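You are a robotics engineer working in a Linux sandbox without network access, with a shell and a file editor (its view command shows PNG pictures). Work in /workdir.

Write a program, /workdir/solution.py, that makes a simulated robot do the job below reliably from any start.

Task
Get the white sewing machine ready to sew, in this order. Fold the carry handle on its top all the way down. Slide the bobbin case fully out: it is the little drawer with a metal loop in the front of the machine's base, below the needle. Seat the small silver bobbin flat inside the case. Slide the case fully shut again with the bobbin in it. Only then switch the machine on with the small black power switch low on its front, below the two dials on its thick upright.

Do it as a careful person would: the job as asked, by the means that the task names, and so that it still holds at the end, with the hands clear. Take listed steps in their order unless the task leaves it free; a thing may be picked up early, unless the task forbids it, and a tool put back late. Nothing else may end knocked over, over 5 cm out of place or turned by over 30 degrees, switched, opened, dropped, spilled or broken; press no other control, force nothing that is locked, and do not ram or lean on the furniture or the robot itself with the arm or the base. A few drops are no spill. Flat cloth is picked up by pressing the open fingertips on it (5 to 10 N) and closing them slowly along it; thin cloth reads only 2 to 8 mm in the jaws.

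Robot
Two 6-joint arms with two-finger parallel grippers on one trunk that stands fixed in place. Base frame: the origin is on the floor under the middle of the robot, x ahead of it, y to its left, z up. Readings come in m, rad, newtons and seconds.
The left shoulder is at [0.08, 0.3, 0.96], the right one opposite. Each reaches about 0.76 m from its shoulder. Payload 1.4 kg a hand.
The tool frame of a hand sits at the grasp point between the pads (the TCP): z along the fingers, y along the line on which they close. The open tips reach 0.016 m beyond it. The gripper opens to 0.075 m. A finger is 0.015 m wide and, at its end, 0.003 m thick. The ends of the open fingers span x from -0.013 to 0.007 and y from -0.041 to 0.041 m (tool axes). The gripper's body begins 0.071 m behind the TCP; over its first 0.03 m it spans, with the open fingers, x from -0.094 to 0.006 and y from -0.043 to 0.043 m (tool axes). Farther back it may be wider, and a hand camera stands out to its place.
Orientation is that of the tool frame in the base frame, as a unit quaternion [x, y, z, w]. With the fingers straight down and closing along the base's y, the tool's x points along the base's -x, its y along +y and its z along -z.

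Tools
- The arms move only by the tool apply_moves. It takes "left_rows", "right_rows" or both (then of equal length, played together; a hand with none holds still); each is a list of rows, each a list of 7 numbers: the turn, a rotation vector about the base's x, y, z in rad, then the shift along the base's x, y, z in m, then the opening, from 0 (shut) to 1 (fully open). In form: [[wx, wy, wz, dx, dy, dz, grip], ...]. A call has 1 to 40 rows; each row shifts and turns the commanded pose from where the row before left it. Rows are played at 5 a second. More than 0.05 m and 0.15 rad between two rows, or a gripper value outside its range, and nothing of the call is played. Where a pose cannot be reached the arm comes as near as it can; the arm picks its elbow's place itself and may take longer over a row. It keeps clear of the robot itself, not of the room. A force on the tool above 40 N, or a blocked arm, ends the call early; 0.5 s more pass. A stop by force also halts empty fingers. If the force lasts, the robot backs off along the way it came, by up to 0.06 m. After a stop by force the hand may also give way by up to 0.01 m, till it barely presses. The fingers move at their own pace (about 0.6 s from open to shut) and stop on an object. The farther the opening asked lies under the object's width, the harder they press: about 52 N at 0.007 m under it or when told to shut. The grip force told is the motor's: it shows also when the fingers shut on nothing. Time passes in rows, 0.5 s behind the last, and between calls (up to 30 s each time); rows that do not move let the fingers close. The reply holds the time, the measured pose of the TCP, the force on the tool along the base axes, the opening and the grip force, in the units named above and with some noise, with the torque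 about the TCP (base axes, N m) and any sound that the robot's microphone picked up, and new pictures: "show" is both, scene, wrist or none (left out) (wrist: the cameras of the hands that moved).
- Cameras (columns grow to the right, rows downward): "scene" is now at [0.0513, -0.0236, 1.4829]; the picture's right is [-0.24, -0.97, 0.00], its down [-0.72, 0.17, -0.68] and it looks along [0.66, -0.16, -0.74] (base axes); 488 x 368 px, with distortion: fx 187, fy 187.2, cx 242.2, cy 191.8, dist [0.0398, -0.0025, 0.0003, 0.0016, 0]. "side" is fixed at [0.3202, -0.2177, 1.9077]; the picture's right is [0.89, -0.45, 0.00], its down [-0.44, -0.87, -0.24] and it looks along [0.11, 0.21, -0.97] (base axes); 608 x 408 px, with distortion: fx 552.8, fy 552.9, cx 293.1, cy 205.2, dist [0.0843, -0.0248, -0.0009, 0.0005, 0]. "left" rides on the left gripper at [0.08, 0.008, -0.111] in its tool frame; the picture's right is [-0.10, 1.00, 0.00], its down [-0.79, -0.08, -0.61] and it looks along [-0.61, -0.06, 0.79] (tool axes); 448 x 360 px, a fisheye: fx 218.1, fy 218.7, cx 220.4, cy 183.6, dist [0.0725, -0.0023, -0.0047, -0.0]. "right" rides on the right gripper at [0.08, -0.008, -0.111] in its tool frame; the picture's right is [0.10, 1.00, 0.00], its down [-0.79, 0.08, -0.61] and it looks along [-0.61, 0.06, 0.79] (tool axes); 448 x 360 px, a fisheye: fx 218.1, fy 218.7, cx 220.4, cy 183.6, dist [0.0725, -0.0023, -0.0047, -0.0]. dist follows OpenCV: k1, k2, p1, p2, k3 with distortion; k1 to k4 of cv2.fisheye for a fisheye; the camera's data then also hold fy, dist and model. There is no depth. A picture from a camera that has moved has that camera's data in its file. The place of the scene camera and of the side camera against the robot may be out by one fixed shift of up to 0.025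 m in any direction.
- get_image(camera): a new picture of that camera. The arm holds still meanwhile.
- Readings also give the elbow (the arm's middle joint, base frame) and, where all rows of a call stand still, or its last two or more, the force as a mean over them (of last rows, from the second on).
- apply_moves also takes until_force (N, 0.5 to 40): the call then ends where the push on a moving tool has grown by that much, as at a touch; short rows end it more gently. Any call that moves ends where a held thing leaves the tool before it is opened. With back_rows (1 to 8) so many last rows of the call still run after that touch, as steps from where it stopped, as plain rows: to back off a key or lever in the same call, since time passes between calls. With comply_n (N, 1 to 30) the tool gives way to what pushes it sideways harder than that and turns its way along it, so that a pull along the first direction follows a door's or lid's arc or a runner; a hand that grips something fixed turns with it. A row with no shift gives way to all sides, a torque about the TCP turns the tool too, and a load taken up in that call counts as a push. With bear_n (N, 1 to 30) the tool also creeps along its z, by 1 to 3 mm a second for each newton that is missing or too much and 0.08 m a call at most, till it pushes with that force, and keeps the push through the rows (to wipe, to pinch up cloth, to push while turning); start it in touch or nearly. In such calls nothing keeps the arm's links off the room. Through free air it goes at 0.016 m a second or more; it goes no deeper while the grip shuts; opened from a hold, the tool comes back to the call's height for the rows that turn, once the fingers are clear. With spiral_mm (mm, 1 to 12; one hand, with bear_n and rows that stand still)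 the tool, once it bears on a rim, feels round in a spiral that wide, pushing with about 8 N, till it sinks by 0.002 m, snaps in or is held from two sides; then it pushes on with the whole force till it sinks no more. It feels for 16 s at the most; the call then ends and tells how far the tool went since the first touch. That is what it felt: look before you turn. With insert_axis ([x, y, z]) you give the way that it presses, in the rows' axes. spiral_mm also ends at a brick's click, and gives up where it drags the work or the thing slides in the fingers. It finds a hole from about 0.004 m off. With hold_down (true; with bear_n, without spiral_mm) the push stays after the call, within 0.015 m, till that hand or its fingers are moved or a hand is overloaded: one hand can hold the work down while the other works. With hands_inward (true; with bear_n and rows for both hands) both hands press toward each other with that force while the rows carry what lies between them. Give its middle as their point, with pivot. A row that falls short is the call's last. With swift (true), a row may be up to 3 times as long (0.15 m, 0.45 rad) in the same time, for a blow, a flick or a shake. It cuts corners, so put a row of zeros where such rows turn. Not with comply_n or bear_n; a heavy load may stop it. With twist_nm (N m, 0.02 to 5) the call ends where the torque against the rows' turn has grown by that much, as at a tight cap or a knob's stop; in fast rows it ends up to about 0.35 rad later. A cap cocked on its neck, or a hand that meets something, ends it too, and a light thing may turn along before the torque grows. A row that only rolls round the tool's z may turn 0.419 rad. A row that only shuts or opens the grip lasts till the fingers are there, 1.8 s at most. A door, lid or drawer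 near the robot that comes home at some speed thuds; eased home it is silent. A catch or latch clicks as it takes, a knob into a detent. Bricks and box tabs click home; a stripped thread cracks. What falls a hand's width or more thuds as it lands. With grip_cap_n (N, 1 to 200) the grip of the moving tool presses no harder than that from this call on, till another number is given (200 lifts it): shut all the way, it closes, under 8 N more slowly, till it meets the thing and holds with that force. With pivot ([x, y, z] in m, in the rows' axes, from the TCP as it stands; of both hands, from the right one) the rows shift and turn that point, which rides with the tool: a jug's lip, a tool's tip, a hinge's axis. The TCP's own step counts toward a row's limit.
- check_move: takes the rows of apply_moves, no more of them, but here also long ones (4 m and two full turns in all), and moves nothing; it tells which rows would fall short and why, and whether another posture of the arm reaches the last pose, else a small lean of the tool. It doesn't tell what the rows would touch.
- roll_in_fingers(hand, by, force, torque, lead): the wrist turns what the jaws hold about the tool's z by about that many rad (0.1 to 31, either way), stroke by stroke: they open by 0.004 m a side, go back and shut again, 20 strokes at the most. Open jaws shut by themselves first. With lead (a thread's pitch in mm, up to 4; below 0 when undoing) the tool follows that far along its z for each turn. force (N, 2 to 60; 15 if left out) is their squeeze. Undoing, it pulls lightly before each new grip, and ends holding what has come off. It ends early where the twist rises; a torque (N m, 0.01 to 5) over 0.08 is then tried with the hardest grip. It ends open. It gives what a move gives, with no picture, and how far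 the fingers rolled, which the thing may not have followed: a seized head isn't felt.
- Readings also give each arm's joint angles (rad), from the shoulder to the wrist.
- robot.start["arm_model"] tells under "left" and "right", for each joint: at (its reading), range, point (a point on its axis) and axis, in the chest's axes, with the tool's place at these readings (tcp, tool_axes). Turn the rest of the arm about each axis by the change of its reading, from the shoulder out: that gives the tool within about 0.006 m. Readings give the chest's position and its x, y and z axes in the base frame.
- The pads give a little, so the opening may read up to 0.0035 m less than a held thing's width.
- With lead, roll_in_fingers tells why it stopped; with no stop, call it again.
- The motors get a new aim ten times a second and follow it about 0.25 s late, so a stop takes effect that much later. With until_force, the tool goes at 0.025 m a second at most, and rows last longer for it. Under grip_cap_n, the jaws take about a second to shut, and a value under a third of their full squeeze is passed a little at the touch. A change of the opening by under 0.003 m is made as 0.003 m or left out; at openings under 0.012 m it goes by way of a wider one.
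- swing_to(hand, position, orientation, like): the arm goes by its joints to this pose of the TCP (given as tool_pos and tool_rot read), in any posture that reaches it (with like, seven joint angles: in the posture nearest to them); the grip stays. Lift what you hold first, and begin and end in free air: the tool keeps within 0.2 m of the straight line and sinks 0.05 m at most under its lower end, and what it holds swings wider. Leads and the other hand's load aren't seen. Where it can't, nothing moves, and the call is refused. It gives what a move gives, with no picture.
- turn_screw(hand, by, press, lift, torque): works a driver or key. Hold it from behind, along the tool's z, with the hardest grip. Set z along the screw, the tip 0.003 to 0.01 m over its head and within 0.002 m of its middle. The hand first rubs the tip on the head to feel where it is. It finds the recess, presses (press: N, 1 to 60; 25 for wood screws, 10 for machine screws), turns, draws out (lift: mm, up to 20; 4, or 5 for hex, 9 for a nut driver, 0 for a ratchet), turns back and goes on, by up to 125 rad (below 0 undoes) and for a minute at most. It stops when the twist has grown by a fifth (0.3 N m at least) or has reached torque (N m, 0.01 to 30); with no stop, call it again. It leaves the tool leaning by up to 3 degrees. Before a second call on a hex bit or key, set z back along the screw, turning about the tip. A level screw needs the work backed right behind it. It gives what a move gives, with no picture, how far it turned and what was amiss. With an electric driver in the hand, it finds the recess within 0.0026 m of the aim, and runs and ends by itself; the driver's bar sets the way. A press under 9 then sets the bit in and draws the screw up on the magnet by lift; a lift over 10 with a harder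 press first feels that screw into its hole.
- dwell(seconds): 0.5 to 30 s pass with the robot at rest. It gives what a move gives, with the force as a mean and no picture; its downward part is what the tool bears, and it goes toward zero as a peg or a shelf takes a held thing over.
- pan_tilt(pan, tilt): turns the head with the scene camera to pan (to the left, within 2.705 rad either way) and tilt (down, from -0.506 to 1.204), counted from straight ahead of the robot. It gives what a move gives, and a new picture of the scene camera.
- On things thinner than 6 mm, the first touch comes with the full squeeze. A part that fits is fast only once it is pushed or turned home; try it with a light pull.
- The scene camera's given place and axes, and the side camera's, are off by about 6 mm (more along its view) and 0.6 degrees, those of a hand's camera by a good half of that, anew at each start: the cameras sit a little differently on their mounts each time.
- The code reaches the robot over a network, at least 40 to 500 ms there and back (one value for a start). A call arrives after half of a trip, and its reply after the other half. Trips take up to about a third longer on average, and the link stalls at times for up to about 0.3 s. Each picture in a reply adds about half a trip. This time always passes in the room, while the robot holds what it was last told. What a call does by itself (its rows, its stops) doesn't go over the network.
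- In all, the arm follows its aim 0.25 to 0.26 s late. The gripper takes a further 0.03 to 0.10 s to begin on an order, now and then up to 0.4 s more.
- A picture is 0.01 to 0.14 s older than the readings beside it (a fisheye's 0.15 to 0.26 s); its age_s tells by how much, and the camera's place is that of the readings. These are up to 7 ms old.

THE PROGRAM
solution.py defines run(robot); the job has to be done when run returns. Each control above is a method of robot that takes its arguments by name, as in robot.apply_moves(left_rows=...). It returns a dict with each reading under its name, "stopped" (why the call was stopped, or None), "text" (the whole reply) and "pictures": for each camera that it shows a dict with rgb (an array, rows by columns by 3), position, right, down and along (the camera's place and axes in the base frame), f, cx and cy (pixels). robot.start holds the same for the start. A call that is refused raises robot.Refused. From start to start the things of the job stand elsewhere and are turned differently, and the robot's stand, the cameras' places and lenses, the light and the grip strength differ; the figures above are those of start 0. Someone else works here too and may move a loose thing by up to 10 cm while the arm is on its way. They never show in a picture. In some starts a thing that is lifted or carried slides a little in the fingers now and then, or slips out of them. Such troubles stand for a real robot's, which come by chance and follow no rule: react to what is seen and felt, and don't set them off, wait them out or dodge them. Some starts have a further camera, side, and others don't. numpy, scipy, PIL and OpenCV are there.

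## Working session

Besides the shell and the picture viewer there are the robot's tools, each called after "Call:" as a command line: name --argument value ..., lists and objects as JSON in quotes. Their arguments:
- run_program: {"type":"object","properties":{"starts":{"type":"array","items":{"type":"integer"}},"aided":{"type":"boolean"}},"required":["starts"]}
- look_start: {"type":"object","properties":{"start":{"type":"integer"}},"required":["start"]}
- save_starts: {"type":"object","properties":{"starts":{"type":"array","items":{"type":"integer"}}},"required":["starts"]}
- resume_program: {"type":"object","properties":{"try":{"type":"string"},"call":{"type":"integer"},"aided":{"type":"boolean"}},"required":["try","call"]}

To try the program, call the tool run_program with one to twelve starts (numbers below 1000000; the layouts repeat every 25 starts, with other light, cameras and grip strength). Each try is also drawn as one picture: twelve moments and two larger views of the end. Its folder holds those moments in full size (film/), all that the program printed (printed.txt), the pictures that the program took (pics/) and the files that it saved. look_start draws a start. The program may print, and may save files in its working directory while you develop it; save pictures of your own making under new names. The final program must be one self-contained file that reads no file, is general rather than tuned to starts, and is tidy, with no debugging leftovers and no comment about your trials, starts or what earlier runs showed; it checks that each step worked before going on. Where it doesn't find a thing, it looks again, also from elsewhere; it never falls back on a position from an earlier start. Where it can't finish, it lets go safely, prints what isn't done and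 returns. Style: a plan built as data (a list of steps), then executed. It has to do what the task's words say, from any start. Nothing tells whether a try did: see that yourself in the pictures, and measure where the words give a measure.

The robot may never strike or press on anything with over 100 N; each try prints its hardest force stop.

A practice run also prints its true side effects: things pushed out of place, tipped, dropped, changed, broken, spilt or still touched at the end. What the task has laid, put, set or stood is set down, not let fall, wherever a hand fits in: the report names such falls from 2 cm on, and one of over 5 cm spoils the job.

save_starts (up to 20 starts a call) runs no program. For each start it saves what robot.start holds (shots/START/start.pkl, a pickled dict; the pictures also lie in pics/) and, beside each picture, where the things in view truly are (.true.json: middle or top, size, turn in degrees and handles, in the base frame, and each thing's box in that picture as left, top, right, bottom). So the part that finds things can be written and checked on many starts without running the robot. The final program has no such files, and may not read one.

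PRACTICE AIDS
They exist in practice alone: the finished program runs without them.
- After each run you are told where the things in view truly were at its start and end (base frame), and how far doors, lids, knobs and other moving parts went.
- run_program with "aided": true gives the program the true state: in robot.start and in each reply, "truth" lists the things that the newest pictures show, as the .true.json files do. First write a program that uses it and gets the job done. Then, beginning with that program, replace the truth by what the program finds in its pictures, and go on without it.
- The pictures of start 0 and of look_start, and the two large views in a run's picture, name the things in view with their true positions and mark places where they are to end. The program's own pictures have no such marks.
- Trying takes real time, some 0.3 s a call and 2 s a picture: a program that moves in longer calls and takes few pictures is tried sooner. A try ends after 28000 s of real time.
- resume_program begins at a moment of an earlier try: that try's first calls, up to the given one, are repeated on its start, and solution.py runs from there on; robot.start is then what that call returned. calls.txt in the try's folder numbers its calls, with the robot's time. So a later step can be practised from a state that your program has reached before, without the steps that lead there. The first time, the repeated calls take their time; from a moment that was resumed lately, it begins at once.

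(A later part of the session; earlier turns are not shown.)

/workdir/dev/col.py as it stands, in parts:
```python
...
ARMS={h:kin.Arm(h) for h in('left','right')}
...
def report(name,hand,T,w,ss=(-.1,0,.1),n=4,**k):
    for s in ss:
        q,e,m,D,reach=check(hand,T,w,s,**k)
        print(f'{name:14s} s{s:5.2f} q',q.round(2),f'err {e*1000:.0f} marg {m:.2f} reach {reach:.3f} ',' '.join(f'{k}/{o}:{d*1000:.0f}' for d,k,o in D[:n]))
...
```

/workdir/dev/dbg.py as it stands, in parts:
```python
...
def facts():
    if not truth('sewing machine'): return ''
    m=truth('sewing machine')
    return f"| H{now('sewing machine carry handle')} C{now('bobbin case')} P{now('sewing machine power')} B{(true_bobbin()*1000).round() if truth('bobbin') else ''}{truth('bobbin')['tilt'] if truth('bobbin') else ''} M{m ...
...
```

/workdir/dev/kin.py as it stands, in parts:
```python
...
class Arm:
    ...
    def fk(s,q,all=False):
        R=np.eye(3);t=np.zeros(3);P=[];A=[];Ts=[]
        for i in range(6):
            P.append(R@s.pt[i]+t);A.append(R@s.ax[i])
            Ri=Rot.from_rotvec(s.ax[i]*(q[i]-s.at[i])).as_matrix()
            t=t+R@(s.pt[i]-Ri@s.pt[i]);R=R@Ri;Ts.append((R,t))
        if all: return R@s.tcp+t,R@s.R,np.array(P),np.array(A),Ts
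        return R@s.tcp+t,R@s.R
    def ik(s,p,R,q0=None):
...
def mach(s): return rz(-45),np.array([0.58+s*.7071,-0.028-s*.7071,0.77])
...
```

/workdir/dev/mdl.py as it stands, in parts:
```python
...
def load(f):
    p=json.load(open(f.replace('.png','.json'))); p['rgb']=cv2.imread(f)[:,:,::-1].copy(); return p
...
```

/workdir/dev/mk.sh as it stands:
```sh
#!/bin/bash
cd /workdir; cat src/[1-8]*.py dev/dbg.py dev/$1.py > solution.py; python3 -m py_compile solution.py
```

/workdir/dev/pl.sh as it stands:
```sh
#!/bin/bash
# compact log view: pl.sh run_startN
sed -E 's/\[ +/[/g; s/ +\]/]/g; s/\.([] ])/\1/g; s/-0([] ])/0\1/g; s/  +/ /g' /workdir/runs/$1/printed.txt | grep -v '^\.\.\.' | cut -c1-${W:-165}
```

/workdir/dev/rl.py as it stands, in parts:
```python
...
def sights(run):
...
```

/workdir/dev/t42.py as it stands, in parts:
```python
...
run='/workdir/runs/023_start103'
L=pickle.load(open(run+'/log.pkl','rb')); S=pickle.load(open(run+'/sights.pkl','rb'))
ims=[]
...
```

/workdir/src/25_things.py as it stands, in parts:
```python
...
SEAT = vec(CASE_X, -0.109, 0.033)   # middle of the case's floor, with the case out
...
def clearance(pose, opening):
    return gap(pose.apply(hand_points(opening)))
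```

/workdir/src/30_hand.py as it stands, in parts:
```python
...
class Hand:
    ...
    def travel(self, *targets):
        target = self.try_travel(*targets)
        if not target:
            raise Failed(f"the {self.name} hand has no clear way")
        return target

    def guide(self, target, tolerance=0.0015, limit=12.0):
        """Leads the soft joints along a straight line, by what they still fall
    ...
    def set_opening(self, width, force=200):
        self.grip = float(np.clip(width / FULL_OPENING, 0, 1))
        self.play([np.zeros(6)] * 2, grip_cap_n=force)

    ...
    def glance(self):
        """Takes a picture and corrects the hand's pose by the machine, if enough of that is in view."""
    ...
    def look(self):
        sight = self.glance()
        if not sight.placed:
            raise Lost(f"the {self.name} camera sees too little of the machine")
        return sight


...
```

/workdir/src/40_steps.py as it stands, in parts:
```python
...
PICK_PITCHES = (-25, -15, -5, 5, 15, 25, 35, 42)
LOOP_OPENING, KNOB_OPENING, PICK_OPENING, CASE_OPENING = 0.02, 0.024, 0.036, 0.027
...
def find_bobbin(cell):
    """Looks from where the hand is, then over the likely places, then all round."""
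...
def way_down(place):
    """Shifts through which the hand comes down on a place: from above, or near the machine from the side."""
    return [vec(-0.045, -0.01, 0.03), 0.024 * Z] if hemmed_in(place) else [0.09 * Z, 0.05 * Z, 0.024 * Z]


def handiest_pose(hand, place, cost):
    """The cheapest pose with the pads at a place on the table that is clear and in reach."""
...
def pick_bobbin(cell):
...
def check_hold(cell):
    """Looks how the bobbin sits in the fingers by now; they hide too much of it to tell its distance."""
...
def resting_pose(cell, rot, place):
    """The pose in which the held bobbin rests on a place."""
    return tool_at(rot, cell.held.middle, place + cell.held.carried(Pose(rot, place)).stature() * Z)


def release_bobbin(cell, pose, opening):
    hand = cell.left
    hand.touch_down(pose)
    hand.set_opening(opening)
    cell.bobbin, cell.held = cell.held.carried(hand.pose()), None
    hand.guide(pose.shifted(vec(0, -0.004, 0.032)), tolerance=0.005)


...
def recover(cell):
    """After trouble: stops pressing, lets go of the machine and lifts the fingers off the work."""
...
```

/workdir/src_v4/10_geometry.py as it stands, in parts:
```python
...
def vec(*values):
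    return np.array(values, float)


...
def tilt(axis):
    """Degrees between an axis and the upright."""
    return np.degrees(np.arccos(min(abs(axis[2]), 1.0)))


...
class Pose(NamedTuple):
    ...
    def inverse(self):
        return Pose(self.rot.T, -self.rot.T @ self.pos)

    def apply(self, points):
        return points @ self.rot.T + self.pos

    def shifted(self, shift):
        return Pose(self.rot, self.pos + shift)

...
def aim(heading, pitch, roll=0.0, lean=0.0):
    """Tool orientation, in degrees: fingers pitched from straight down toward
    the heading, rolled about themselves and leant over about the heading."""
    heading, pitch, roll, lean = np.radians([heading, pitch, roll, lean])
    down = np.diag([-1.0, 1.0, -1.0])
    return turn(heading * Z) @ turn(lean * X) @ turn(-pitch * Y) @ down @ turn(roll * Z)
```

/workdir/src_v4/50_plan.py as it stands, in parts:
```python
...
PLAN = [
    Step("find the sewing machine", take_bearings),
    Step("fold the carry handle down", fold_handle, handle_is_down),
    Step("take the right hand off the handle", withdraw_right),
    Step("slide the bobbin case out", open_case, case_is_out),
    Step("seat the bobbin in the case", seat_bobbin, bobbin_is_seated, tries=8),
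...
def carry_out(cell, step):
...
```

```bash
cd /workdir; cat > dev/e4.py <<'E'
def take(cell,pitch=None):
    global PICK_PITCHES
    h=cell.left; h.set_opening(CASE_OPENING); find_bobbin(cell)
    old=PICK_PITCHES
    if pitch is not None: PICK_PITCHES=(pitch,)
    try: pick_bobbin(cell)
    finally: PICK_PITCHES=old
    check_hold(cell)
def lay(cell,place,rot=None):
    h=cell.left
    if rot is None: rot=handiest_pose(h,place+0.006*Z,lambda rot:2*tilt(rot@cell.held.axis)).rot
    pose=resting_pose(cell,rot,place)
    h.travel(pose.shifted(way_down(place+0.006*Z)[0]*0.8)); h.glance(); h.guide(pose.shifted(0.022*Z)); release_bobbin(cell,pose,0.027)
def on_edge(cell,place):
    take(cell); lay(cell,vec(-0.33,-0.05,0)); take(cell,-25); lay(cell,place,aim(0,35,lean=10 if place[2] else 0))
SCEN={'end':lambda c:(take(c),lay(c,vec(-0.222,-0.03,0))),'corner':lambda c:(take(c),lay(c,vec(-0.185,-0.125,0))),
 'edge':lambda c:on_edge(c,vec(-0.29,-0.08,0)),'caseedge':lambda c:on_edge(c,SEAT-0.005*Y)}
def main(cell):
    cell.case_out=0.052; cell.left.look()
    for name in ORDER:
        print('#####',name)
        try: SCEN[name](cell)
        except Failed as e: print('setup failed',e); recover(cell)
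        print('##### set',facts()); ok=carry_out(cell,PLAN[4]); print('##### result',ok,facts())
        if not ok: break
E
(python3 dev/mkres.py 022_start205; cat dev/e4.py; echo "ORDER=['end','corner','edge','caseedge']") > dev/x9.py; dev/mk.sh x9; grep '^==' runs/022_start205/printed.txt; awk '$2>112 && $2<126' runs/022_start205/calls.txt
```

```text
== find the sewing machine 0.0
== fold the carry handle down 7.4
== take the right hand off the handle 30.8
== slide the bobbin case out 33.5
== seat the bobbin in the case 76.0
== slide the bobbin case shut 120.8
== take the left hand off the case 158.3
== switch the machine on 160.7
== take the right hand off the switch 206.2
131 112.7 s apply_moves
132 113.5 s apply_moves
133 114.2 s apply_moves
134 115.4 s apply_moves
135 116.4 s apply_moves
136 117.4 s apply_moves
137 118.5 s apply_moves
138 119.3 s apply_moves
139 119.4 s check_move
140 120.8 s apply_moves
141 120.9 s get_image
142 122.2 s apply_moves
143 122.3 s check_move
144 123.5 s apply_moves
145 123.5 s get_image
146 124.9 s apply_moves
147 125.0 s get_image
```

Call:
resume_program --try "022_start205" --call 141 --aided true

```text
start 205: the program ran to its end; ended at 433 s after 393 calls; force stops 2, the hardest at 45 N; side effects: lower bobbin is still touched; picture: runs/024_start205/film.png
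truly, at the start (base frame, m): sewing machine carry handle middle [0.583, -0.018, 1.095], turned to 0.0 degrees (shut 0.0, open 85.0); bobbin case middle [0.436, 0.019, 0.806], slid to 0.0 (shut 0.0, open 0.052); bobbin middle [0.284, 0.187, 0.776], turned -10.0 degrees; sewing machine bobbin case top [0.445, 0.028, 0.803], turned -45.0 degrees; sewing machine length dial middle [0.621, -0.178, 0.92], turned to 100.0 degrees (shut 0.0, open 150.0); presser foot lever middle [0.504, 0.053, 0.898], slid to 0.0 (shut 0.0, open 0.012); sewing machine start key middle [0.437, 0.041, 0.955], slid to -0.0 (shut 0.0, open 0.003); sewing machine stitch dial middle [0.62, -0.179, 0.995], turned to 0.0 degrees (shut 0.0, open 110.0); sewing machine reverse key middle [0.462, 0.016, 0.955], slid to -0.0 (shut 0.0, open 0.003); sewing machine tension dial middle [0.493, -0.03, 1.02], turned to 50.0 degrees (shut 0.0, open 100.0); sewing machine middle [0.58, -0.028, 0.916], turned -45.0 degrees; sewing machine plug middle [0.749, -0.296, 0.88], turned -135.0 degrees; sewing machine handwheel middle [0.733, -0.181, 0.995], turned to 0.0 degrees (shut 0.0, open 360.0); sewing machine cord middle [0.76, -0.232, 0.789]; thread spool middle [0.682, -0.081, 1.09], turned 135.0 degrees
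truly, at the end (base frame, m): sewing machine carry handle middle [0.583, -0.043, 1.067], turned to 85.0 degrees (shut 0.0, open 85.0); bobbin case middle [0.424, -0.006, 0.806], slid to 0.0514 (shut 0.0, open 0.052); bobbin middle [0.324, 0.231, 0.835], turned -77.0 degrees; sewing machine bobbin case top [0.434, 0.003, 0.803], turned -50.0 degrees; sewing machine power middle [0.647, -0.198, 0.865], slid to 0.0 (shut 0.0, open 0.01); sewing machine length dial middle [0.629, -0.186, 0.92], turned to 100.0 degrees (shut 0.0, open 150.0); sewing machine stitch dial middle [0.629, -0.186, 0.995], turned to 0.0 degrees (shut 0.0, open 110.0); sewing machine start key middle [0.466, 0.049, 0.955], slid to -0.0 (shut 0.0, open 0.003); sewing machine tension dial middle [0.516, -0.027, 1.02], turned to 50.0 degrees (shut 0.0, open 100.0); presser foot lever middle [0.535, 0.055, 0.897], slid to 0.0008 (shut 0.0, open 0.012); sewing machine reverse key middle [0.489, 0.022, 0.955], slid to -0.0 (shut 0.0, open 0.003); sewing machine middle [0.602, -0.033, 0.916], turned -50.0 degrees; sewing machine plug middle [0.749, -0.296, 0.88], turned -135.0 degrees; sewing machine handwheel middle [0.741, -0.199, 0.995], turned to 0.0 degrees (shut 0.0, open 360.0); thread spool middle [0.699, -0.095, 1.09], turned 130.0 degrees; sewing machine cord middle [0.765, -0.243, 0.789]
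truly, parts that move: sewing machine carry handle turns from 0 (shut) to 85 (open) degrees: 0 at the start, 0 to 85 on the way, 85 at the end; bobbin case slides from 0 (shut) to 52 (open) mm: 0 at the start, 0 to 52 on the way, 51.4 at the end; sewing machine length dial turns from 0 (shut) to 150 (open) degrees: 100 at the start, 100 to 100 on the way, 100 at the end; presser foot lever slides from 0 (shut) to 12 (open) mm: 0 at the start, 0 to 0.8 on the way, 0.8 at the end; sewing machine start key slides from 0 (shut) to 3 (open) mm: -0 at the start, -0 to -0 on the way, -0 at the end; sewing machine stitch dial turns from 0 (shut) to 110 (open) degrees: 0 at the start, 0 to 0 on the way, 0 at the end; sewing machine reverse key slides from 0 (shut) to 3 (open) mm: -0 at the start, -0 to -0 on the way, -0 at the end; sewing machine tension dial turns from 0 (shut) to 100 (open) degrees: 50 at the start, 50 to 50 on the way, 50 at the end
.................................................................................................................................................................................................................................................................................................................................................................................................................................................................................................................................................................................................................................................................................................................................................................................................................................................................................................................................................................................................................................................................................................................................................................................................................................................................................................................................................................................................................................................................................................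..................................................................................................................................................................................................................................................................................................................................................................................................................................................................................................................................................................................................................................................................................................................................................................................................................................................................................................................................................................................................................................................................................................
```

```bash
cd /workdir; W=190 dev/pl.sh 024_start205 | grep -v '^ short' | sed 's/| H85.0 //; s/P0.0 //; s/M\[0.58, -0.028\]-45.0//; s/C0.052 //' > /tmp/l.txt; grep -n '####\|Trouble\|STOPPED\|HEARD\|failed' /tmp/l.txt | cut -c1-170; head -60 /tmp/l.txt
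```

```text
2:##### end
23:##### set C0.0511 B[-218 -30 6]0 M[0.583, -0.023]-47.0
53:##### result True C0.0518 B[-134 -110 39]0 M[0.583, -0.023]-47.0
54:##### corner
75:##### set B[-179 -122 6]0 M[0.583, -0.023]-47.0
105:##### result True B[-141 -109 39]0 M[0.583, -0.023]-47.0
106:##### edge
150:##### set C0.0514 B[-291 -83 10]90 M[0.584, -0.023]-47.0
166: STOPPED stopped in row 1 (left hand): the force on the tool passed its limit at 45 N (the readings are from after the stop); the commanded pose is now the measured o
167:Trouble with 'seat the bobbin in the case': the left hand was stopped: stopped in row 1 (left hand): the force on the tool passed its limit at 45 N (the readings are 
183: STOPPED stopped in row 1 (left hand): the force on the tool passed its limit at 40 N (the readings are from after the stop); the commanded pose is now the measured o
184:Trouble with 'seat the bobbin in the case': the left hand was stopped: stopped in row 1 (left hand): the force on the tool passed its limit at 40 N (the readings are 
203: STOPPED stopped in row 11 (left hand): the arm was blocked; the commanded pose is now the measured one
204:Trouble with 'seat the bobbin in the case': the left hand was stopped: stopped in row 11 (left hand): the arm was blocked; the commanded pose is now the measured one.
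207: STOPPED stopped in row 3 (left hand): the arm was blocked; the commanded pose is now the measured one
208:Trouble with 'seat the bobbin in the case': the left hand was stopped: stopped in row 3 (left hand): the arm was blocked; the commanded pose is now the measured one.
211: STOPPED stopped in row 3 (left hand): the arm was blocked; the commanded pose is now the measured one
212:Trouble with 'seat the bobbin in the case': the left hand was stopped: stopped in row 3 (left hand): the arm was blocked; the commanded pose is now the measured one.
215: STOPPED stopped in row 3 (left hand): the arm was blocked; the commanded pose is now the measured one
216:Trouble with 'seat the bobbin in the case': the left hand was stopped: stopped in row 3 (left hand): the arm was blocked; the commanded pose is now the measured one.
219: STOPPED stopped in row 3 (left hand): the arm was blocked; the commanded pose is now the measured one
220:Trouble with 'seat the bobbin in the case': the left hand was stopped: stopped in row 3 (left hand): the arm was blocked; the commanded pose is now the measured one.
224: STOPPED stopped in row 2 (left hand): the arm was blocked; the commanded pose is now the measured one
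225:Trouble with 'seat the bobbin in the case': the left hand was stopped: stopped in row 2 (left hand): the arm was blocked; the commanded pose is now the measured one.
226:##### result False C0.0514 B[-381 -43 65]24 M[0.602, -0.033]-50.0
8 look 0.75 243 d[-2.5 -5.2 -0.3][-0.4 -1.8 2.6] now[-170.9 -138 98.4]
##### end
9 open l at[-170.9 -138 98.4] F[0.2 0 -0.2] w0.027 C0.0518 B[-134 -107 39]0 
10 look 0.75 245 d[0 0 0][0 0 0] now[-170.9 -138 98.5]
 spot [-135.3 -107 38.8] tilt 1 like 0.96 C0.0518 B[-134 -107 39]0 
11 open l at[-170.8 -138.1 98.5] F[0.2 0 -0.3] w0.027 C0.0518 B[-134 -107 39]0 
14 travel l at[-181.8 -119.6 85.6] miss[4 -0.9 7.3][0.3 -1.1 0.1] F[1.1 0.6 -3.6] w0.027 C0.0518 B[-134 -107 39]0 
15 look 0.75 202 d[0.5 -1.1 0.4][0.4 0 0.2] now[-181.3 -120.7 86]
 fit [-132.2 -106.4 36.2] tilt 3 like 0.96 from [-135.3 -107 38.8] C0.0518 B[-134 -107 39]0 
17 guide l at[-137.8 -107.7 68.9] miss[-0.1 0.3 -0.8][-0.1 0.1 -0.1] F[0.2 -0.2 -0.3] w0.027 C0.0518 B[-134 -107 39]0 
18 look 0.70 222 d[-0.1 0.3 0][0 0 -0.2] now[-137.9 -107.4 68.8]
 fit [-133 -106.9 36.8] tilt 1 like 0.96 from [-132.2 -106.4 36.2] C0.0518 B[-134 -107 39]0 
23 touch l at[-139.1 -108.9 52.6] miss[-0.5 -0.3 5.4][-0.1 0 0] F[3 0.9 -6.3] w0.0268 C0.0518 P-0.0 B[-135 -107 39]0 
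24 open l at[-137.7 -109.3 52.8] F[2.5 0.9 -5.8] w0.0206 C0.0511 B[-134 -106 39]1 
26 look 0.67 221 d[-0.6 1.5 -0.6][-0.1 0.1 0] now[-141.8 -108.1 73]
 fit [-138.5 -105.6 58.4] tilt 4 like 0.97 from [-136.4 -106.4 63.5] C0.0511 B[-138 -105 59]4 
29 travel l at[-262.6 -41.3 41.8] miss[0.5 -3.2 -3.6][-1.3 0 -0.5] F[-1 0.7 1.1] w0.0204 C0.0511 B[-253 -54 31]12 M[0.583, -0.023]-47.0
30 look 0.68 70 d[2.2 -12 2.9][-0.8 0 1.3] now[-260.4 -53.3 44.6]
37 guide l at[-227.8 -30.2 43.4] miss[-0.7 0 0.1][0.2 0.1 -0.1] F[0.7 -0.4 -0.3] w0.0204 C0.0511 B[-223 -29 30]10 M[0.583, -0.023]-47.0
43 touch l at[-226.1 -30.2 19.4] miss[1 0 -1.9][0.1 -0.5 -0.3] F[2.8 0.7 -5.9] w0.02 C0.0511 B[-220 -29 7]9 M[0.583, -0.023]-47.0
44 open l at[-227 -30.4 16.5] F[2.1 0.6 -4.4] w0.0272 C0.0511 B[-218 -30 6]0 M[0.583, -0.023]-47.0
51 guide l at[-231.9 -36 51.1] miss[-4.8 -1.8 -2.2][-0.7 1.4 0.3] F[2.5 0.5 1.4] w0.0272 C0.0511 B[-218 -30 6]0 M[0.583, -0.023]-47.0
##### set C0.0511 B[-218 -30 6]0 M[0.583, -0.023]-47.0
== seat the bobbin in the case 160.1
52 open l at[-231.9 -35.8 51.1] F[2.5 0.5 1.4] w0.0272 C0.0511 B[-218 -30 6]0 M[0.583, -0.023]-47.0
53 look 0.77 109 d[-2.3 2.5 0][0.6 0.5 0.4] now[-234.2 -33.3 51.2]
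 spot [-216.6 -28.6 4.1] tilt 4 like 0.97 C0.0511 B[-218 -30 6]0 M[0.583, -0.023]-47.0
54 open l at[-234.2 -33.3 51.2] F[2.5 0.5 1.4] w0.0272 C0.0511 B[-218 -30 6]0 M[0.583, -0.023]-47.0
57 travel l at[-269.4 -39.8 39.2] miss[0 1 -2.4][-0.4 0.6 -0.3] F[-0.1 -0.2 0.7] w0.0272 C0.0511 B[-218 -30 6]0 M[0.583, -0.023]-47.0
58 look 0.75 79 d[0.2 -0.4 1.3][-0.7 -0.4 -0.9] now[-269.3 -40.2 40.4]
 fit [-212.7 -26.5 3.6] tilt 6 like 0.98 from [-216.6 -28.6 4.1] C0.0511 B[-218 -30 6]0 M[0.583, -0.023]-47.0
62 guide l at[-223.2 -28.5 34.5] miss[-2.7 0.2 -0.6][-0.1 0.5 0.5] F[6.7 1.2 -7.7] w0.027 C0.0511 B[-218 -30 6]0 M[0.583, -0.023]-47.0
63 look 0.73 90 d[-0.7 0.8 0.2][0.3 0.7 0.3] now[-224 -27.7 34.8]
 fit [-212.5 -26.3 3.2] tilt 5 like 0.98 from [-212.7 -26.5 3.6] C0.0511 B[-218 -30 6]0 M[0.583, -0.023]-47.0
66 touch l at[-224.6 -29.9 16.6] miss[-4.3 -1.4 4.9][-0.3 0.9 -0.1] F[16 3.6 -19.7] w0.0268 C0.0511 B[-218 -30 6]0 M[0.583, -0.023]-47.0
67 open l at[-222.7 -29.7 16.4] F[14.4 3.2 -17.6] w0.0192 C0.0511 B[-218 -30 6]0 M[0.583, -0.023]-47.0
69 look 0.65 77 d[0.8 -0.4 1.2][0 -0.1 -0.2] now[-223.8 -31.1 33.2]
 fit [-214.4 -29.2 20.3] tilt 1 like 0.98 from [-216.1 -29.1 25.6] C0.0511 B[-220 -33 20]1 M[0.583, -0.023]-47.0
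72 travel l at[-206.3 -132.8 43.3] miss[-0.9 0.1 1.5][-0.4 -0.6 0.1] F[-1 -0.1 1.4] w0.0192 C0.0511 B[-198 -134 29]11 M[0.583, -0.023]-47.0
74 travel l at[-194.3 -122.3 70.2] miss[-4 -1.4 -5.6][-0.3 0.9 0.3] F[-0.8 0.1 2.1] w0.0192 C0.0511 B[-187 -125 56]12 M[0.583, -0.023]-47.0
75 look 0.69 180 d[4.4 -3.5 -3.6][0.2 -0.5 0.5] now[-189.9 -125.8 66.6]
77 guide l at[-179.3 -114.5 78.2] miss[1.1 0.4 2.4][-0.3 -0.3 -0.2] F[-1 -0.1 2.1] w0.0192 C0.0511 B[-177 -112 68]12 M[0.583, -0.023]-47.0
78 look 0.75 188 d[-1.3 1 0.4][-0.2 0 -0.1] now[-180.5 -113.5 78.6]
83 guide l at[-139.1 -113 73.4] miss[1.3 0.9 -0.4][0 0.2 0.2] F[0.3 -0.1 -0.3] w0.0192 C0.0511 B[-136 -111 62]12 M[0.583, -0.023]-47.0
84 look 0.66 205 d[0.2 1 -0.8][0.2 -0.3 -0.3] now[-138.8 -112 72.6]
 fit [-131 -109.8 58.8] tilt 11 like 0.98 from [-133.5 -110.1 59.9] C0.0511 B[-136 -110 62]12 M[0.583, -0.023]-47.0
90 touch l at[-137.6 -110.8 51.6] miss[2.7 0.3 -2][0.1 -0.7 0.1] F[3.7 0.9 -6.6] w0.0192 C0.051 B[-135 -109 42]12 M[0.583, -0.023]-47.0
91 open l at[-136.3 -109.3 52.1] F[3.2 0.6 -6.1] w0.0272 C0.0518 B[-134 -110 39]0 M[0.583, -0.023]-47.0
95 guide l at[-139.3 -116 86.8] miss[1 -0.9 1.2][-0.1 -0.5 0] F[-2.3 -0.5 4.1] w0.0272 C0.0518 B[-134 -110 39]0 M[0.583, -0.023]-47.0
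97 travel l at[-171 -140.3 96.5] miss[0.1 0.5 -5.9][-0.3 0.5 -0.2] F[-1.4 -0.5 2.7] w0.0272 C0.0518 B[-134 -110 39]0 M[0.583, -0.023]-47.0
98 look 0.75 245 d[2.7 -0.5 -1.2][-0.1 -0.2 0.5] now[-168.3 -140.7 95.3]
 spot [-132.8 -108.2 36.8] tilt 2 like 0.95 C0.0518 B[-134 -110 39]0 M[0.583, -0.023]-47.0
##### result True C0.0518 B[-134 -110 39]0 M[0.583, -0.023]-47.0
##### corner
99 open l at[-169 -140.7 94.9] F[-1.2 -0.5 2.7] w0.0272 C0.0518 B[-134 -110 39]0 M[0.583, -0.023]-47.0
100 look 0.75 244 d[-0.9 0 0.1][0.1 0.2 0.1] now[-169.9 -140.7 95]
 spot [-135.6 -108.9 38.7] tilt 2 like 0.94 C0.0518 B[-134 -110 39]0 M[0.583, -0.023]-47.0
101 open l at[-169.8 -140.8 95.1] F[-1.2 -0.5 2.6] w0.0272 C0.0518 B[-134 -110 39]0 M[0.583, -0.023]-47.0
104 travel l at[-181.3 -120.2 84.1] miss[4.8 0.4 6][0 -1.4 0.4] F[0.1 0.2 -1.6] w0.0272 C0.0518 B[-134 -110 39]0 M[0.583, -0.023]-47.0
105 look 0.75 200 d[0 -1.5 0.3][0.4 0.1 0.1] now[-181.3 -121.7 84.4]
```

```bash
cd /workdir; sed -n '60,75p;106,226p' /tmp/l.txt | sed 's/M\[0.58[34], -0.023\]-47.0//' | cut -c1-150
```

```text
105 look 0.75 200 d[0 -1.5 0.3][0.4 0.1 0.1] now[-181.3 -121.7 84.4]
 fit [-132.6 -108.4 37.1] tilt 3 like 0.95 from [-135.6 -108.9 38.7] C0.0518 B[-134 -110 39]0 
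107 guide l at[-138.6 -110.9 69.9] miss[-0.4 -0.9 -0.6][-0.3 0.3 0.1] F[0.4 0.4 -0.9] w0.0272 C0.0518 B[-134 -110 39]0 
108 look 0.68 220 d[-0.7 1.6 -0.4][0.1 0.1 0] now[-139.3 -109.3 69.5]
 fit [-136.7 -108.9 39.7] tilt 1 like 0.95 from [-132.6 -108.4 37.1] C0.0518 B[-134 -110 39]0 
113 touch l at[-142 -110.1 52.2] miss[0.2 0.5 2.1][0.1 -0.1 0.3] F[3.1 0.9 -7] w0.0272 C0.0518 P-0.0 B[-134 -110 39]0 
114 open l at[-140.9 -111.5 52.3] F[2.5 1.1 -6.2] w0.0198 C0.0513 B[-133 -108 39]1 
116 look 0.67 229 d[-0.5 0.8 -0.5][-0.2 0.1 -0.1] now[-144.4 -110.6 74.9]
 fit [-139.2 -108.3 60.5] tilt 5 like 0.97 from [-138.9 -109 65.4] C0.0513 B[-137 -109 61]5 
119 travel l at[-225.5 -132 40.5] miss[-1.4 2 -3.6][0.2 0.7 -0.2] F[-0.2 -0.5 1.2] w0.0192 C0.0513 B[-216 -132 27]4 
120 look 0.75 118 d[1.5 -1.3 1.4][-0.1 0 0.1] now[-224 -133.3 41.9]
125 guide l at[-188.9 -126.2 42] miss[-0.8 -0.2 0][0 0.6 -0.2] F[0.3 0.2 -0.7] w0.0192 C0.0513 B[-181 -125 27]5 
131 touch l at[-187.1 -124.8 20.1] miss[1.1 1.2 0.1][0.5 -0.3 0.1] F[2.6 -0.2 -7.1] w0.0192 C0.0513 B[-179 -122 6]2 
132 open l at[-187.4 -123.3 20] F[2.6 -0.5 -6.9] w0.0246 B[-179 -122 6]0 
136 guide l at[-188 -131.1 51.7] miss[0.1 -1 -0.3][-0.3 -0.2 -0.2] F[-0.9 -0.3 3.5] w0.0272 B[-179 -122 6]0 
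##### set B[-179 -122 6]0 
##### edge
186 open l at[-167.8 -142.3 98.5] F[-0.4 -0.2 1] w0.0272 B[-141 -109 39]0 
187 look 0.75 246 d[0 0 0.1][0 0 0] now[-167.8 -142.3 98.5]
 spot [-139.6 -107.8 37.6] tilt 6 like 0.91 B[-141 -109 39]0 
188 open l at[-168 -142.4 98.5] F[-0.4 -0.2 1] w0.0272 B[-141 -109 39]0 
191 travel l at[-186.8 -119.6 82.1] miss[3.3 -0.1 5.1][0.2 -0.8 0] F[0.6 0.3 -2.4] w0.0272 B[-141 -109 39]0 
192 look 0.78 201 d[1.2 -2.1 1.6][0.4 -0.5 0.1] now[-185.6 -121.6 83.7]
 fit [-134.6 -107.5 35.4] tilt 11 like 0.94 from [-139.6 -107.8 37.6] B[-141 -109 39]0 
194 guide l at[-140.5 -108.3 68.5] miss[-0.4 0.8 -0.2][-0.1 0.1 0] F[0.2 -0.3 -0.3] w0.0272 B[-141 -109 39]0 
195 look 0.70 214 d[-2.2 2.8 -1.6][0 0.6 0] now[-142.6 -105.6 67]
 fit [-136 -108.1 33.9] tilt 6 like 0.96 from [-134.6 -107.5 35.4] B[-141 -109 39]0 
200 touch l at[-140 -110.1 52] miss[1.6 -0.3 7.7][0 -0.4 0.2] F[3 1.5 -8.7] w0.0272 C0.0518 P-0.0 B[-135 -111 39]0 
201 open l at[-138.6 -111 52.2] F[2.2 1.4 -7.7] w0.02 C0.0514 B[-134 -110 39]1 
203 look 0.68 233 d[-0.2 -0.5 -0.1][-0.1 -0.1 -0.2] now[-141 -111.7 73.7]
 fit [-137.1 -109.2 58] tilt 6 like 0.96 from [-135.4 -110.2 64.3] C0.0514 B[-137 -110 60]5 
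206 travel l at[-328.1 -50.8 94.2] miss[4 -0.1 0.5][-0.1 0 0] F[0.5 0.5 -2.6] w0.0196 C0.0514 B[-325 -55 82]4 
207 look 0.80 67 d[-1 -0.9 4.5][0.4 -0.1 -0.5] now[-329.1 -51.6 98.7]
213 guide l at[-332.4 -50.4 43] miss[-0.3 0.3 -0.7][0.2 -0.4 -0.1] F[-0.1 -0.2 -0.4] w0.0196 C0.0514 B[-329 -53 27]4 
219 touch l at[-328.5 -49.7 21] miss[3.6 1 -0.7][0.3 -0.9 0.1] F[3.4 1 -11.9] w0.0192 C0.0514 B[-324 -52 6]1 
220 open l at[-329.2 -49.2 18.9] F[2.9 0.6 -10.1] w0.0272 C0.0514 B[-324 -51 6]0 
224 guide l at[-330.6 -54.3 54.5] miss[1.5 0.4 0.8][-0.1 -0.7 0.2] F[-0.9 -0.7 2.9] w0.0272 C0.0514 B[-324 -51 6]0 
225 open l at[-330.6 -54.7 54.5] F[-0.9 -0.6 2.9] w0.0272 C0.0514 B[-324 -51 6]0 
226 look 0.87 40 d[-1.4 -0.1 -0.8][-0.5 0.3 0.2] now[-332 -54.8 53.7]
 spot [-325.1 -47.8 5.3] tilt 1 like 0.97 C0.0514 B[-324 -51 6]0 
227 open l at[-331.7 -54.9 54] F[-0.7 -0.5 2.3] w0.0362 C0.0514 B[-324 -51 6]0 
230 travel l at[-324 -44.8 103.9] miss[-0.6 -0.3 -1.8][0.1 -0.2 -0.8] F[0.7 0.6 1.9] w0.0362 C0.0514 B[-324 -52 6]0 
231 look 0.89 79 d[3.2 -0.5 -5.9][2.5 1.1 0.1] now[-320.8 -45.2 98]
 fit [-326 -51.2 7.9] tilt 2 like 0.96 from [-325.1 -47.8 5.3] C0.0514 B[-324 -52 6]0 
232 guide l at[-323 -47.6 70.9] miss[1.3 0.3 2.6][0.6 -0.2 0.3] F[-0.2 0.1 0] w0.0362 C0.0514 B[-324 -52 6]0 
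233 look 0.86 79 d[0.5 0.3 -0.5][0.1 0.3 0] now[-322.5 -47.3 70.4]
 fit [-326.2 -51.4 10.8] tilt 4 like 0.95 from [-326 -51.2 7.9] C0.0514 B[-324 -52 6]0 
235 guide l at[-324.9 -47.7 45.3] miss[-0.5 0.4 0.1][-0.1 -0.3 0] F[-0.3 -0.7 -0.8] w0.0362 C0.0514 B[-324 -52 6]0 
236 look 0.82 72 d[0.2 0 0.2][0.3 0 0.1] now[-324.7 -47.7 45.5]
 fit [-326 -50.7 9.4] tilt 1 like 0.92 from [-326.2 -51.4 10.8] C0.0514 B[-324 -52 6]0 
243 touch l at[-323.2 -47.3 18.7] miss[1.1 0.1 -2.1][-0.1 -0.2 0.1] F[-0.8 -1.2 -3.6] w0.036 C0.0514 B[-324 -52 6]0 
244 open l at[-325.5 -46.7 18.8] F[-0.7 -1.9 -4.7] w0.0196 C0.0514 B[-328 -51 6]0 
246 look 0.93 61 d[-0.7 0 0][-0.1 0.3 -0.1] now[-328.4 -47.4 33.6]
 fit [-330.7 -51.3 21.5] tilt 5 like 0.95 from [-330.4 -50.9 23.4] C0.0514 B[-329 -53 20]1 
248 travel l at[-295.5 -78.6 91.1] miss[1.3 1.6 -1.9][-0.4 0.5 0.6] F[0.6 0 -1.4] w0.0192 C0.0514 B[-289 -81 87]62 
249 look 0.86 124 d[-4 -1.8 5.7][-2.8 -1.3 0.7] now[-299.6 -80.3 96.9]
256 guide l at[-296 -80.3 42.1] miss[0.8 -0.1 -0.9][-0.1 0 0] F[-1.1 0.1 2.2] w0.0194 C0.0514 B[-284 -81 32]61 
262 touch l at[-296.9 -80 21.2] miss[0 0.2 0.2][-0.1 0 0.1] F[8.1 0.7 -15] w0.0192 C0.0514 B[-286 -81 12]61 
263 open l at[-295.3 -78.9 16.9] F[4.3 0.3 -8.1] w0.0272 C0.0514 B[-287 -82 11]69 
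267 guide l at[-297.1 -84.9 53.7] miss[-0.2 -0.7 0.7][0.3 -0.1 0.1] F[-3.4 -0.2 6.4] w0.0272 C0.0514 B[-291 -83 10]90 
##### set C0.0514 B[-291 -83 10]90 
== seat the bobbin in the case 340.7
268 open l at[-297.1 -84.9 53.7] F[-3.4 -0.2 6.4] w0.0272 C0.0514 B[-291 -83 10]90 
269 look 0.81 78 d[0.6 0.9 -0.4][-0.2 -0.3 -0.3] now[-296.5 -84 53.3]
 spot [-290.7 -81.8 8.4] tilt 86 like 0.94 C0.0514 B[-291 -83 10]90 
270 open l at[-296.8 -84.2 53.8] F[-1.9 0 3.9] w0.0362 C0.0514 B[-291 -83 10]90 
273 travel l at[-296.7 -80.7 105] miss[2 2.4 -0.9][0 -0.6 -0.2] F[-2.4 -0.7 2.7] w0.0362 C0.0514 B[-291 -83 10]90 
274 look 0.87 133 d[0.2 -2.6 1.9][0 -0.3 -0.1] now[-296.5 -83.3 106.9]
 fit [-288.9 -82.3 6.9] tilt 88 like 0.94 from [-290.7 -81.8 8.4] C0.0514 B[-291 -83 10]90 
277 guide l at[-297.5 -83.9 62.8] miss[-0.6 -0.2 -1.6][0 0.5 0.1] F[-2.9 0.4 4.4] w0.0362 C0.0514 B[-291 -83 10]90 
278 look 0.81 84 d[-1 -0.4 -0.9][-0.3 0.1 -0.1] now[-298.5 -84.3 61.9]
 fit [-291.4 -82.1 8.7] tilt 86 like 0.93 from [-288.9 -82.3 6.9] C0.0514 B[-291 -83 10]90 
280 guide l at[-298.8 -83.8 39.5] miss[0.7 -0.3 -0.7][0 0 0.2] F[0.9 0.6 -1.2] w0.0362 C0.0514 B[-291 -83 10]90 
281 look 0.74 68 d[0.6 0.7 0.5][0 0.3 -0.1] now[-298.1 -83.2 39.9]
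 fit [-291.1 -82.1 9.4] tilt 87 like 0.92 from [-291.4 -82.1 8.7] C0.0514 B[-291 -83 10]90 
287 touch l at[-299.3 -82.7 16.1] miss[-0.3 0.8 -1.8][0.3 -1.2 -0.1] F[12.6 1.8 -20.5] w0.0362 C0.0514 B[-291 -83 10]90 
 STOPPED stopped in row 1 (left hand): the force on the tool passed its limit at 45 N (the readings are from after the stop); the commanded pose is no
Trouble with 'seat the bobbin in the case': the left hand was stopped: stopped in row 1 (left hand): the force on the tool passed its limit at 45 N (t
291 open l at[-298 -82.5 16.7] F[0 0 -0.1] w0.0344 C0.0514 B[-291 -82 10]90 
295 open l at[-312.1 -83.1 54.4] F[-0.3 -0.1 0.8] w0.0274 C0.0514 B[-291 -82 10]90 
296 look 0.80 74 d[-0.8 0 -0.5][0 -0.4 0] now[-312.8 -83.1 54]
 spot [-291.8 -80.9 9] tilt 87 like 0.94 C0.0514 B[-291 -82 10]90 
297 open l at[-312.8 -82.8 54.1] F[-0.1 -0.1 0.4] w0.0364 C0.0514 B[-291 -82 10]90 
300 travel l at[-304.3 -82.5 102.5] miss[-4.5 -0.2 -4][-0.3 0.4 -0.2] F[-2.1 -0.5 3.6] w0.0364 C0.0514 B[-291 -82 10]90 
301 look 0.87 124 d[0.1 0.6 0.2][0.2 0 0.3] now[-304.1 -81.9 102.6]
 fit [-290.6 -81 8.3] tilt 90 like 0.92 from [-291.8 -80.9 9] C0.0514 B[-291 -82 10]90 
304 guide l at[-299.3 -82.7 62.9] miss[-0.8 -0.3 -2.8][-0.2 0.3 0] F[-0.7 -0.2 1.3] w0.0364 C0.0514 B[-291 -82 10]90 
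305 look 0.82 85 d[-1 -0.5 -0.8][-0.1 0.5 -0.1] now[-300.3 -83.2 62.2]
 fit [-292.1 -81.2 9.1] tilt 86 like 0.93 from [-290.6 -81 8.3] C0.0514 B[-291 -82 10]90 
306 guide l at[-300.1 -82.5 43.2] miss[0.1 0.1 2.6][0.2 -0.3 0.2] F[2.7 0.5 -4.3] w0.0364 C0.0514 B[-291 -82 10]90 
307 look 0.77 73 d[0.4 0.2 0.1][-0.1 -0.1 -0.3] now[-299.6 -82.4 43.3]
 fit [-293.4 -81 9.6] tilt 88 like 0.90 from [-292.1 -81.2 9.1] C0.0514 B[-291 -82 10]90 
314 touch l at[-301.6 -83.1 15.1] miss[-0.2 -0.7 -3][0.2 -0.6 0.1] F[14.6 2.9 -23.7] w0.0362 C0.0514 B[-291 -82 10]90 
 STOPPED stopped in row 1 (left hand): the force on the tool passed its limit at 40 N (the readings are from after the stop); the commanded pose is no
Trouble with 'seat the bobbin in the case': the left hand was stopped: stopped in row 1 (left hand): the force on the tool passed its limit at 40 N (t
318 open l at[-301.1 -83.2 15.6] F[0.1 0.2 -0.6] w0.0412 C0.0514 B[-291 -82 10]90 
322 open l at[-314.3 -85 53.3] F[-1.9 -0.1 3] w0.0272 C0.0514 B[-291 -82 10]90 
323 look 0.78 71 d[1 -1 0.5][0.1 -0.2 0.1] now[-313.3 -86 53.8]
 spot [-291.2 -80.9 8.8] tilt 87 like 0.94 C0.0514 B[-291 -82 10]90 
324 open l at[-314.5 -85.9 53.1] F[-1.1 -0.1 2.2] w0.036 C0.0514 B[-291 -82 10]90 
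327 travel l at[-303.9 -83.8 102.2] miss[-4.8 -1.4 -4.1][-0.4 0.6 0.1] F[-1.7 -0.2 3.3] w0.036 C0.0514 B[-291 -82 10]90 
328 look 0.87 121 d[-0.3 0.3 0.1][0.2 0.1 0.3] now[-304.2 -83.4 102.3]
 fit [-289.9 -80.8 7.5] tilt 89 like 0.93 from [-291.2 -80.9 8.8] C0.0514 B[-291 -82 10]90 
329 guide l at[-297.3 -82.5 66.9] miss[0.6 -0.3 1.9][0.2 -0.1 0.2] F[1.6 0.4 -2.4] w0.036 C0.0514 B[-291 -82 10]90 
330 look 0.80 90 d[-0.1 0.5 -0.2][-0.1 0 0] now[-297.4 -82.1 66.8]
 fit [-291.1 -80.9 8.6] tilt 87 like 0.93 from [-289.9 -80.8 7.5] C0.0514 B[-291 -82 10]90 
331 guide l at[-298.6 -83.2 40.8] miss[0.5 -0.9 0.7][0.1 -0.1 0.2] F[-0.1 0.2 0.1] w0.036 C0.0514 B[-291 -82 10]90 
332 look 0.76 69 d[-1.2 0.6 -0.4][-0.1 0.3 0] now[-299.7 -82.6 40.4]
 fit [-292.2 -81.1 9.3] tilt 88 like 0.91 from [-291.1 -80.9 8.6] C0.0514 B[-291 -82 10]90 
338 touch l at[-300.2 -83.2 15.4] miss[0 -0.6 -2.4][0.2 -0.5 -0.2] F[9.8 1.8 -15.5] w0.036 C0.0514 B[-291 -82 10]90 
339 open l at[-297.8 -82.8 15.4] F[7.1 1.3 -11.9] w0.02 C0.0514 B[-289 -82 10]90 
341 look 0.65 52 d[1 0.2 0.9][0.1 0.1 0] now[-299.8 -83.4 32.3]
 fit [-289.1 -82.1 24.5] tilt 89 like 0.95 from [-291.8 -82 24.9] C0.0514 B[-292 -83 26]89 
 STOPPED stopped in row 11 (left hand): the arm was blocked; the commanded pose is now the measured one
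Trouble with 'seat the bobbin in the case': the left hand was stopped: stopped in row 11 (left hand): the arm was blocked; the commanded pose is now t
349 look 0.90 10 d[0 0 0][0 0 0] now[-353.8 -37.7 55] UNPLACED
 fit [-357.1 -39.2 49.7] tilt 31 like 0.99 from [-354.5 -38.7 44.2] C0.0514 B[-352 -39 42]36 M[0.584, -0.024]-47.0
 STOPPED stopped in row 3 (left hand): the arm was blocked; the commanded pose is now the measured one
Trouble with 'seat the bobbin in the case': the left hand was stopped: stopped in row 3 (left hand): the arm was blocked; the commanded pose is now th
357 look 0.86 12 d[0 0 0][0 0 0] now[-363.5 -35.8 66.8] UNPLACED
 fit [-367.1 -37.6 61.5] tilt 25 like 0.99 from [-365.5 -37.5 56.1] C0.0514 B[-366 -46 53]30 M[0.588, -0.025]-48.0
 STOPPED stopped in row 3 (left hand): the arm was blocked; the commanded pose is now the measured one
Trouble with 'seat the bobbin in the case': the left hand was stopped: stopped in row 3 (left hand): the arm was blocked; the commanded pose is now th
365 look 0.77 15 d[0 0 0][0 0 0] now[-369.6 -33.7 72.2] UNPLACED
 fit [-373.5 -35.6 67.2] tilt 21 like 0.99 from [-372.2 -35.7 61.7] C0.0514 B[-372 -46 58]26 M[0.589, -0.025]-48.0
 STOPPED stopped in row 3 (left hand): the arm was blocked; the commanded pose is now the measured one
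Trouble with 'seat the bobbin in the case': the left hand was stopped: stopped in row 3 (left hand): the arm was blocked; the commanded pose is now th
373 look 0.77 15 d[0 0 0][0 0 0] now[-374.6 -29.5 76.6] UNPLACED
 fit [-378.9 -31.6 72.3] tilt 17 like 0.98 from [-377.8 -31.7 66.3] C0.0514 B[-379 -43 62]23 M[0.59, -0.025]-48.0
 STOPPED stopped in row 3 (left hand): the arm was blocked; the commanded pose is now the measured one
Trouble with 'seat the bobbin in the case': the left hand was stopped: stopped in row 3 (left hand): the arm was blocked; the commanded pose is now th
381 look 0.78 15 d[0 0 0][0 0 0] now[-376 -26.5 75.9] UNPLACED
 fit [-380.2 -28.7 71.3] tilt 16 like 0.99 from [-379.4 -28.8 65.7] C0.0514 B[-382 -40 61]21 M[0.591, -0.026]-48.0
385 travel l at[-369.4 -20 68.9] miss[-12.6 -2.1 19.7][-1.4 1.2 0.8] F[2.4 0.4 -1.2] w0.02 C0.0514 B[-379 -41 55]21 M[0.594, -0.027]-49.0
 STOPPED stopped in row 2 (left hand): the arm was blocked; the commanded pose is now the measured one
Trouble with 'seat the bobbin in the case': the left hand was stopped: stopped in row 2 (left hand): the arm was blocked; the commanded pose is now th
##### result False C0.0514 B[-381 -43 65]24 M[0.602, -0.033]-50.0
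```

```bash
cd /workdir/dev; cat > t43.py <<'E'
from col import *
run='/workdir/runs/024_start205'
L=pickle.load(open(run+'/log.pkl','rb')); S=pickle.load(open(run+'/sights.pkl','rb'))
for s in S:
    if s['k'] in (233,236,341,349,357,373):
        T=Pose(*s['tool']); print(s['k'],T.pos,T.rot.round(2).tolist(),round(clearance(T,0.02),3))
        report('x','left',T,0.02,ss=(0,))
a=ARMS['left']; R,t=kin.mach(0); M=Pose(R,t)
s=[s for s in S if s['k']==349][0]; T=Pose(*s['tool']); B=M@T; q,e,m=a.ik(B.pos,B.rot); _,_,J,A,Ts=a.fk(q,True)
print(q); print(B.inverse().apply(J)); print(A@B.rot); print(M.inverse().apply(J))
E
python3 t43.py; ls ../runs/024_start205/film
```

```text
233 [-0.3225 -0.0473  0.0704] [[-0.41, -0.89, -0.19], [-0.81, 0.45, -0.36], [0.41, 0.01, -0.91]] 0.028
x              s 0.00 q [0.27 0.67 1.66 1.18 1.35 0.54] err 0 marg 0.36 reach 0.391  wrist/head:8 wrist/arm:8 carriage/base:28 forearm/arm:38
236 [-0.3247 -0.0477  0.0455] [[-0.42, -0.89, -0.19], [-0.81, 0.46, -0.37], [0.42, -0.0, -0.91]] 0.025
x              s 0.00 q [0.27 0.71 1.7  1.09 1.34 0.53] err 0 marg 0.44 reach 0.385  wrist/head:9 wrist/arm:13 carriage/base:25 tip/table:29
341 [-0.2998 -0.0834  0.0323] [[-0.73, -0.17, 0.66], [-0.12, 0.99, 0.12], [-0.68, 0.0, -0.74]] 0.084
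x              s 0.00 q [ 0.61  0.08  2.74 -0.42  1.57 -0.  ] err 0 marg 0.31 reach 0.162  tip/table:17 finger/table:28 camera/table:41 carriage/table:65
349 [-0.3538 -0.0377  0.055 ] [[-0.91, -0.38, -0.18], [-0.36, 0.93, -0.11], [0.21, -0.03, -0.98]] 0.041
x              s 0.00 q [ 0.39  0.51  1.89  0.96  1.54 -0.02] err 0 marg 0.58 reach 0.351  wrist/arm:-12 wrist/head:-9 wrist/needle:37 tip/table:38
357 [-0.3635 -0.0358  0.0668] [[-0.88, -0.4, -0.27], [-0.37, 0.92, -0.15], [0.31, -0.03, -0.95]] 0.043
x              s 0.00 q [ 0.37  0.55  1.82  1.09  1.54 -0.02] err 0 marg 0.45 reach 0.364  wrist/arm:-16 wrist/head:-13 wrist/needle:34 carriage/base:50
373 [-0.3746 -0.0295  0.0766] [[-0.82, -0.43, -0.38], [-0.38, 0.9, -0.2], [0.43, -0.02, -0.9]] 0.039
x              s 0.00 q [ 0.34  0.62  1.72  1.23  1.56 -0.02] err 0 marg 0.30 reach 0.381  wrist/head:-17 wrist/arm:-8 wrist/needle:27 forearm/arm:38
[ 0.3889  0.5097  1.8897  0.9559  1.5395 -0.0171]
[[ 0.2786 -0.0015 -0.036 ]
 [ 0.2677 -0.0027 -0.0802]
 [ 0.1906 -0.0093 -0.3326]
 [-0.0441 -0.0024 -0.2403]
 [-0.0835  0.0006 -0.1663]
 [-0.0441 -0.0001 -0.131 ]]
[[-0.2114  0.0343  0.9768]
 [ 0.0172  0.9994 -0.0314]
 [ 0.0172  0.9994 -0.0314]
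 [ 0.0172  0.9994 -0.0314]
 [-0.9999  0.0172  0.    ]
 [ 0.     -0.     -1.    ]]
[[-0.5996 -0.1358  0.1491]
 [-0.5812 -0.128   0.19  ]
 [-0.4624 -0.0784  0.4205]
 [-0.2688  0.0027  0.2804]
 [-0.2477  0.0115  0.1998]
 [-0.2897 -0.0073  0.1736]]
00_0s.png
01_22s.png
02_47s.png
03_73s.png
04_97s.png
05_121s.png
06_152s.png
07_189s.png
08_235s.png
09_289s.png
10_357s.png
11_433s.png
```

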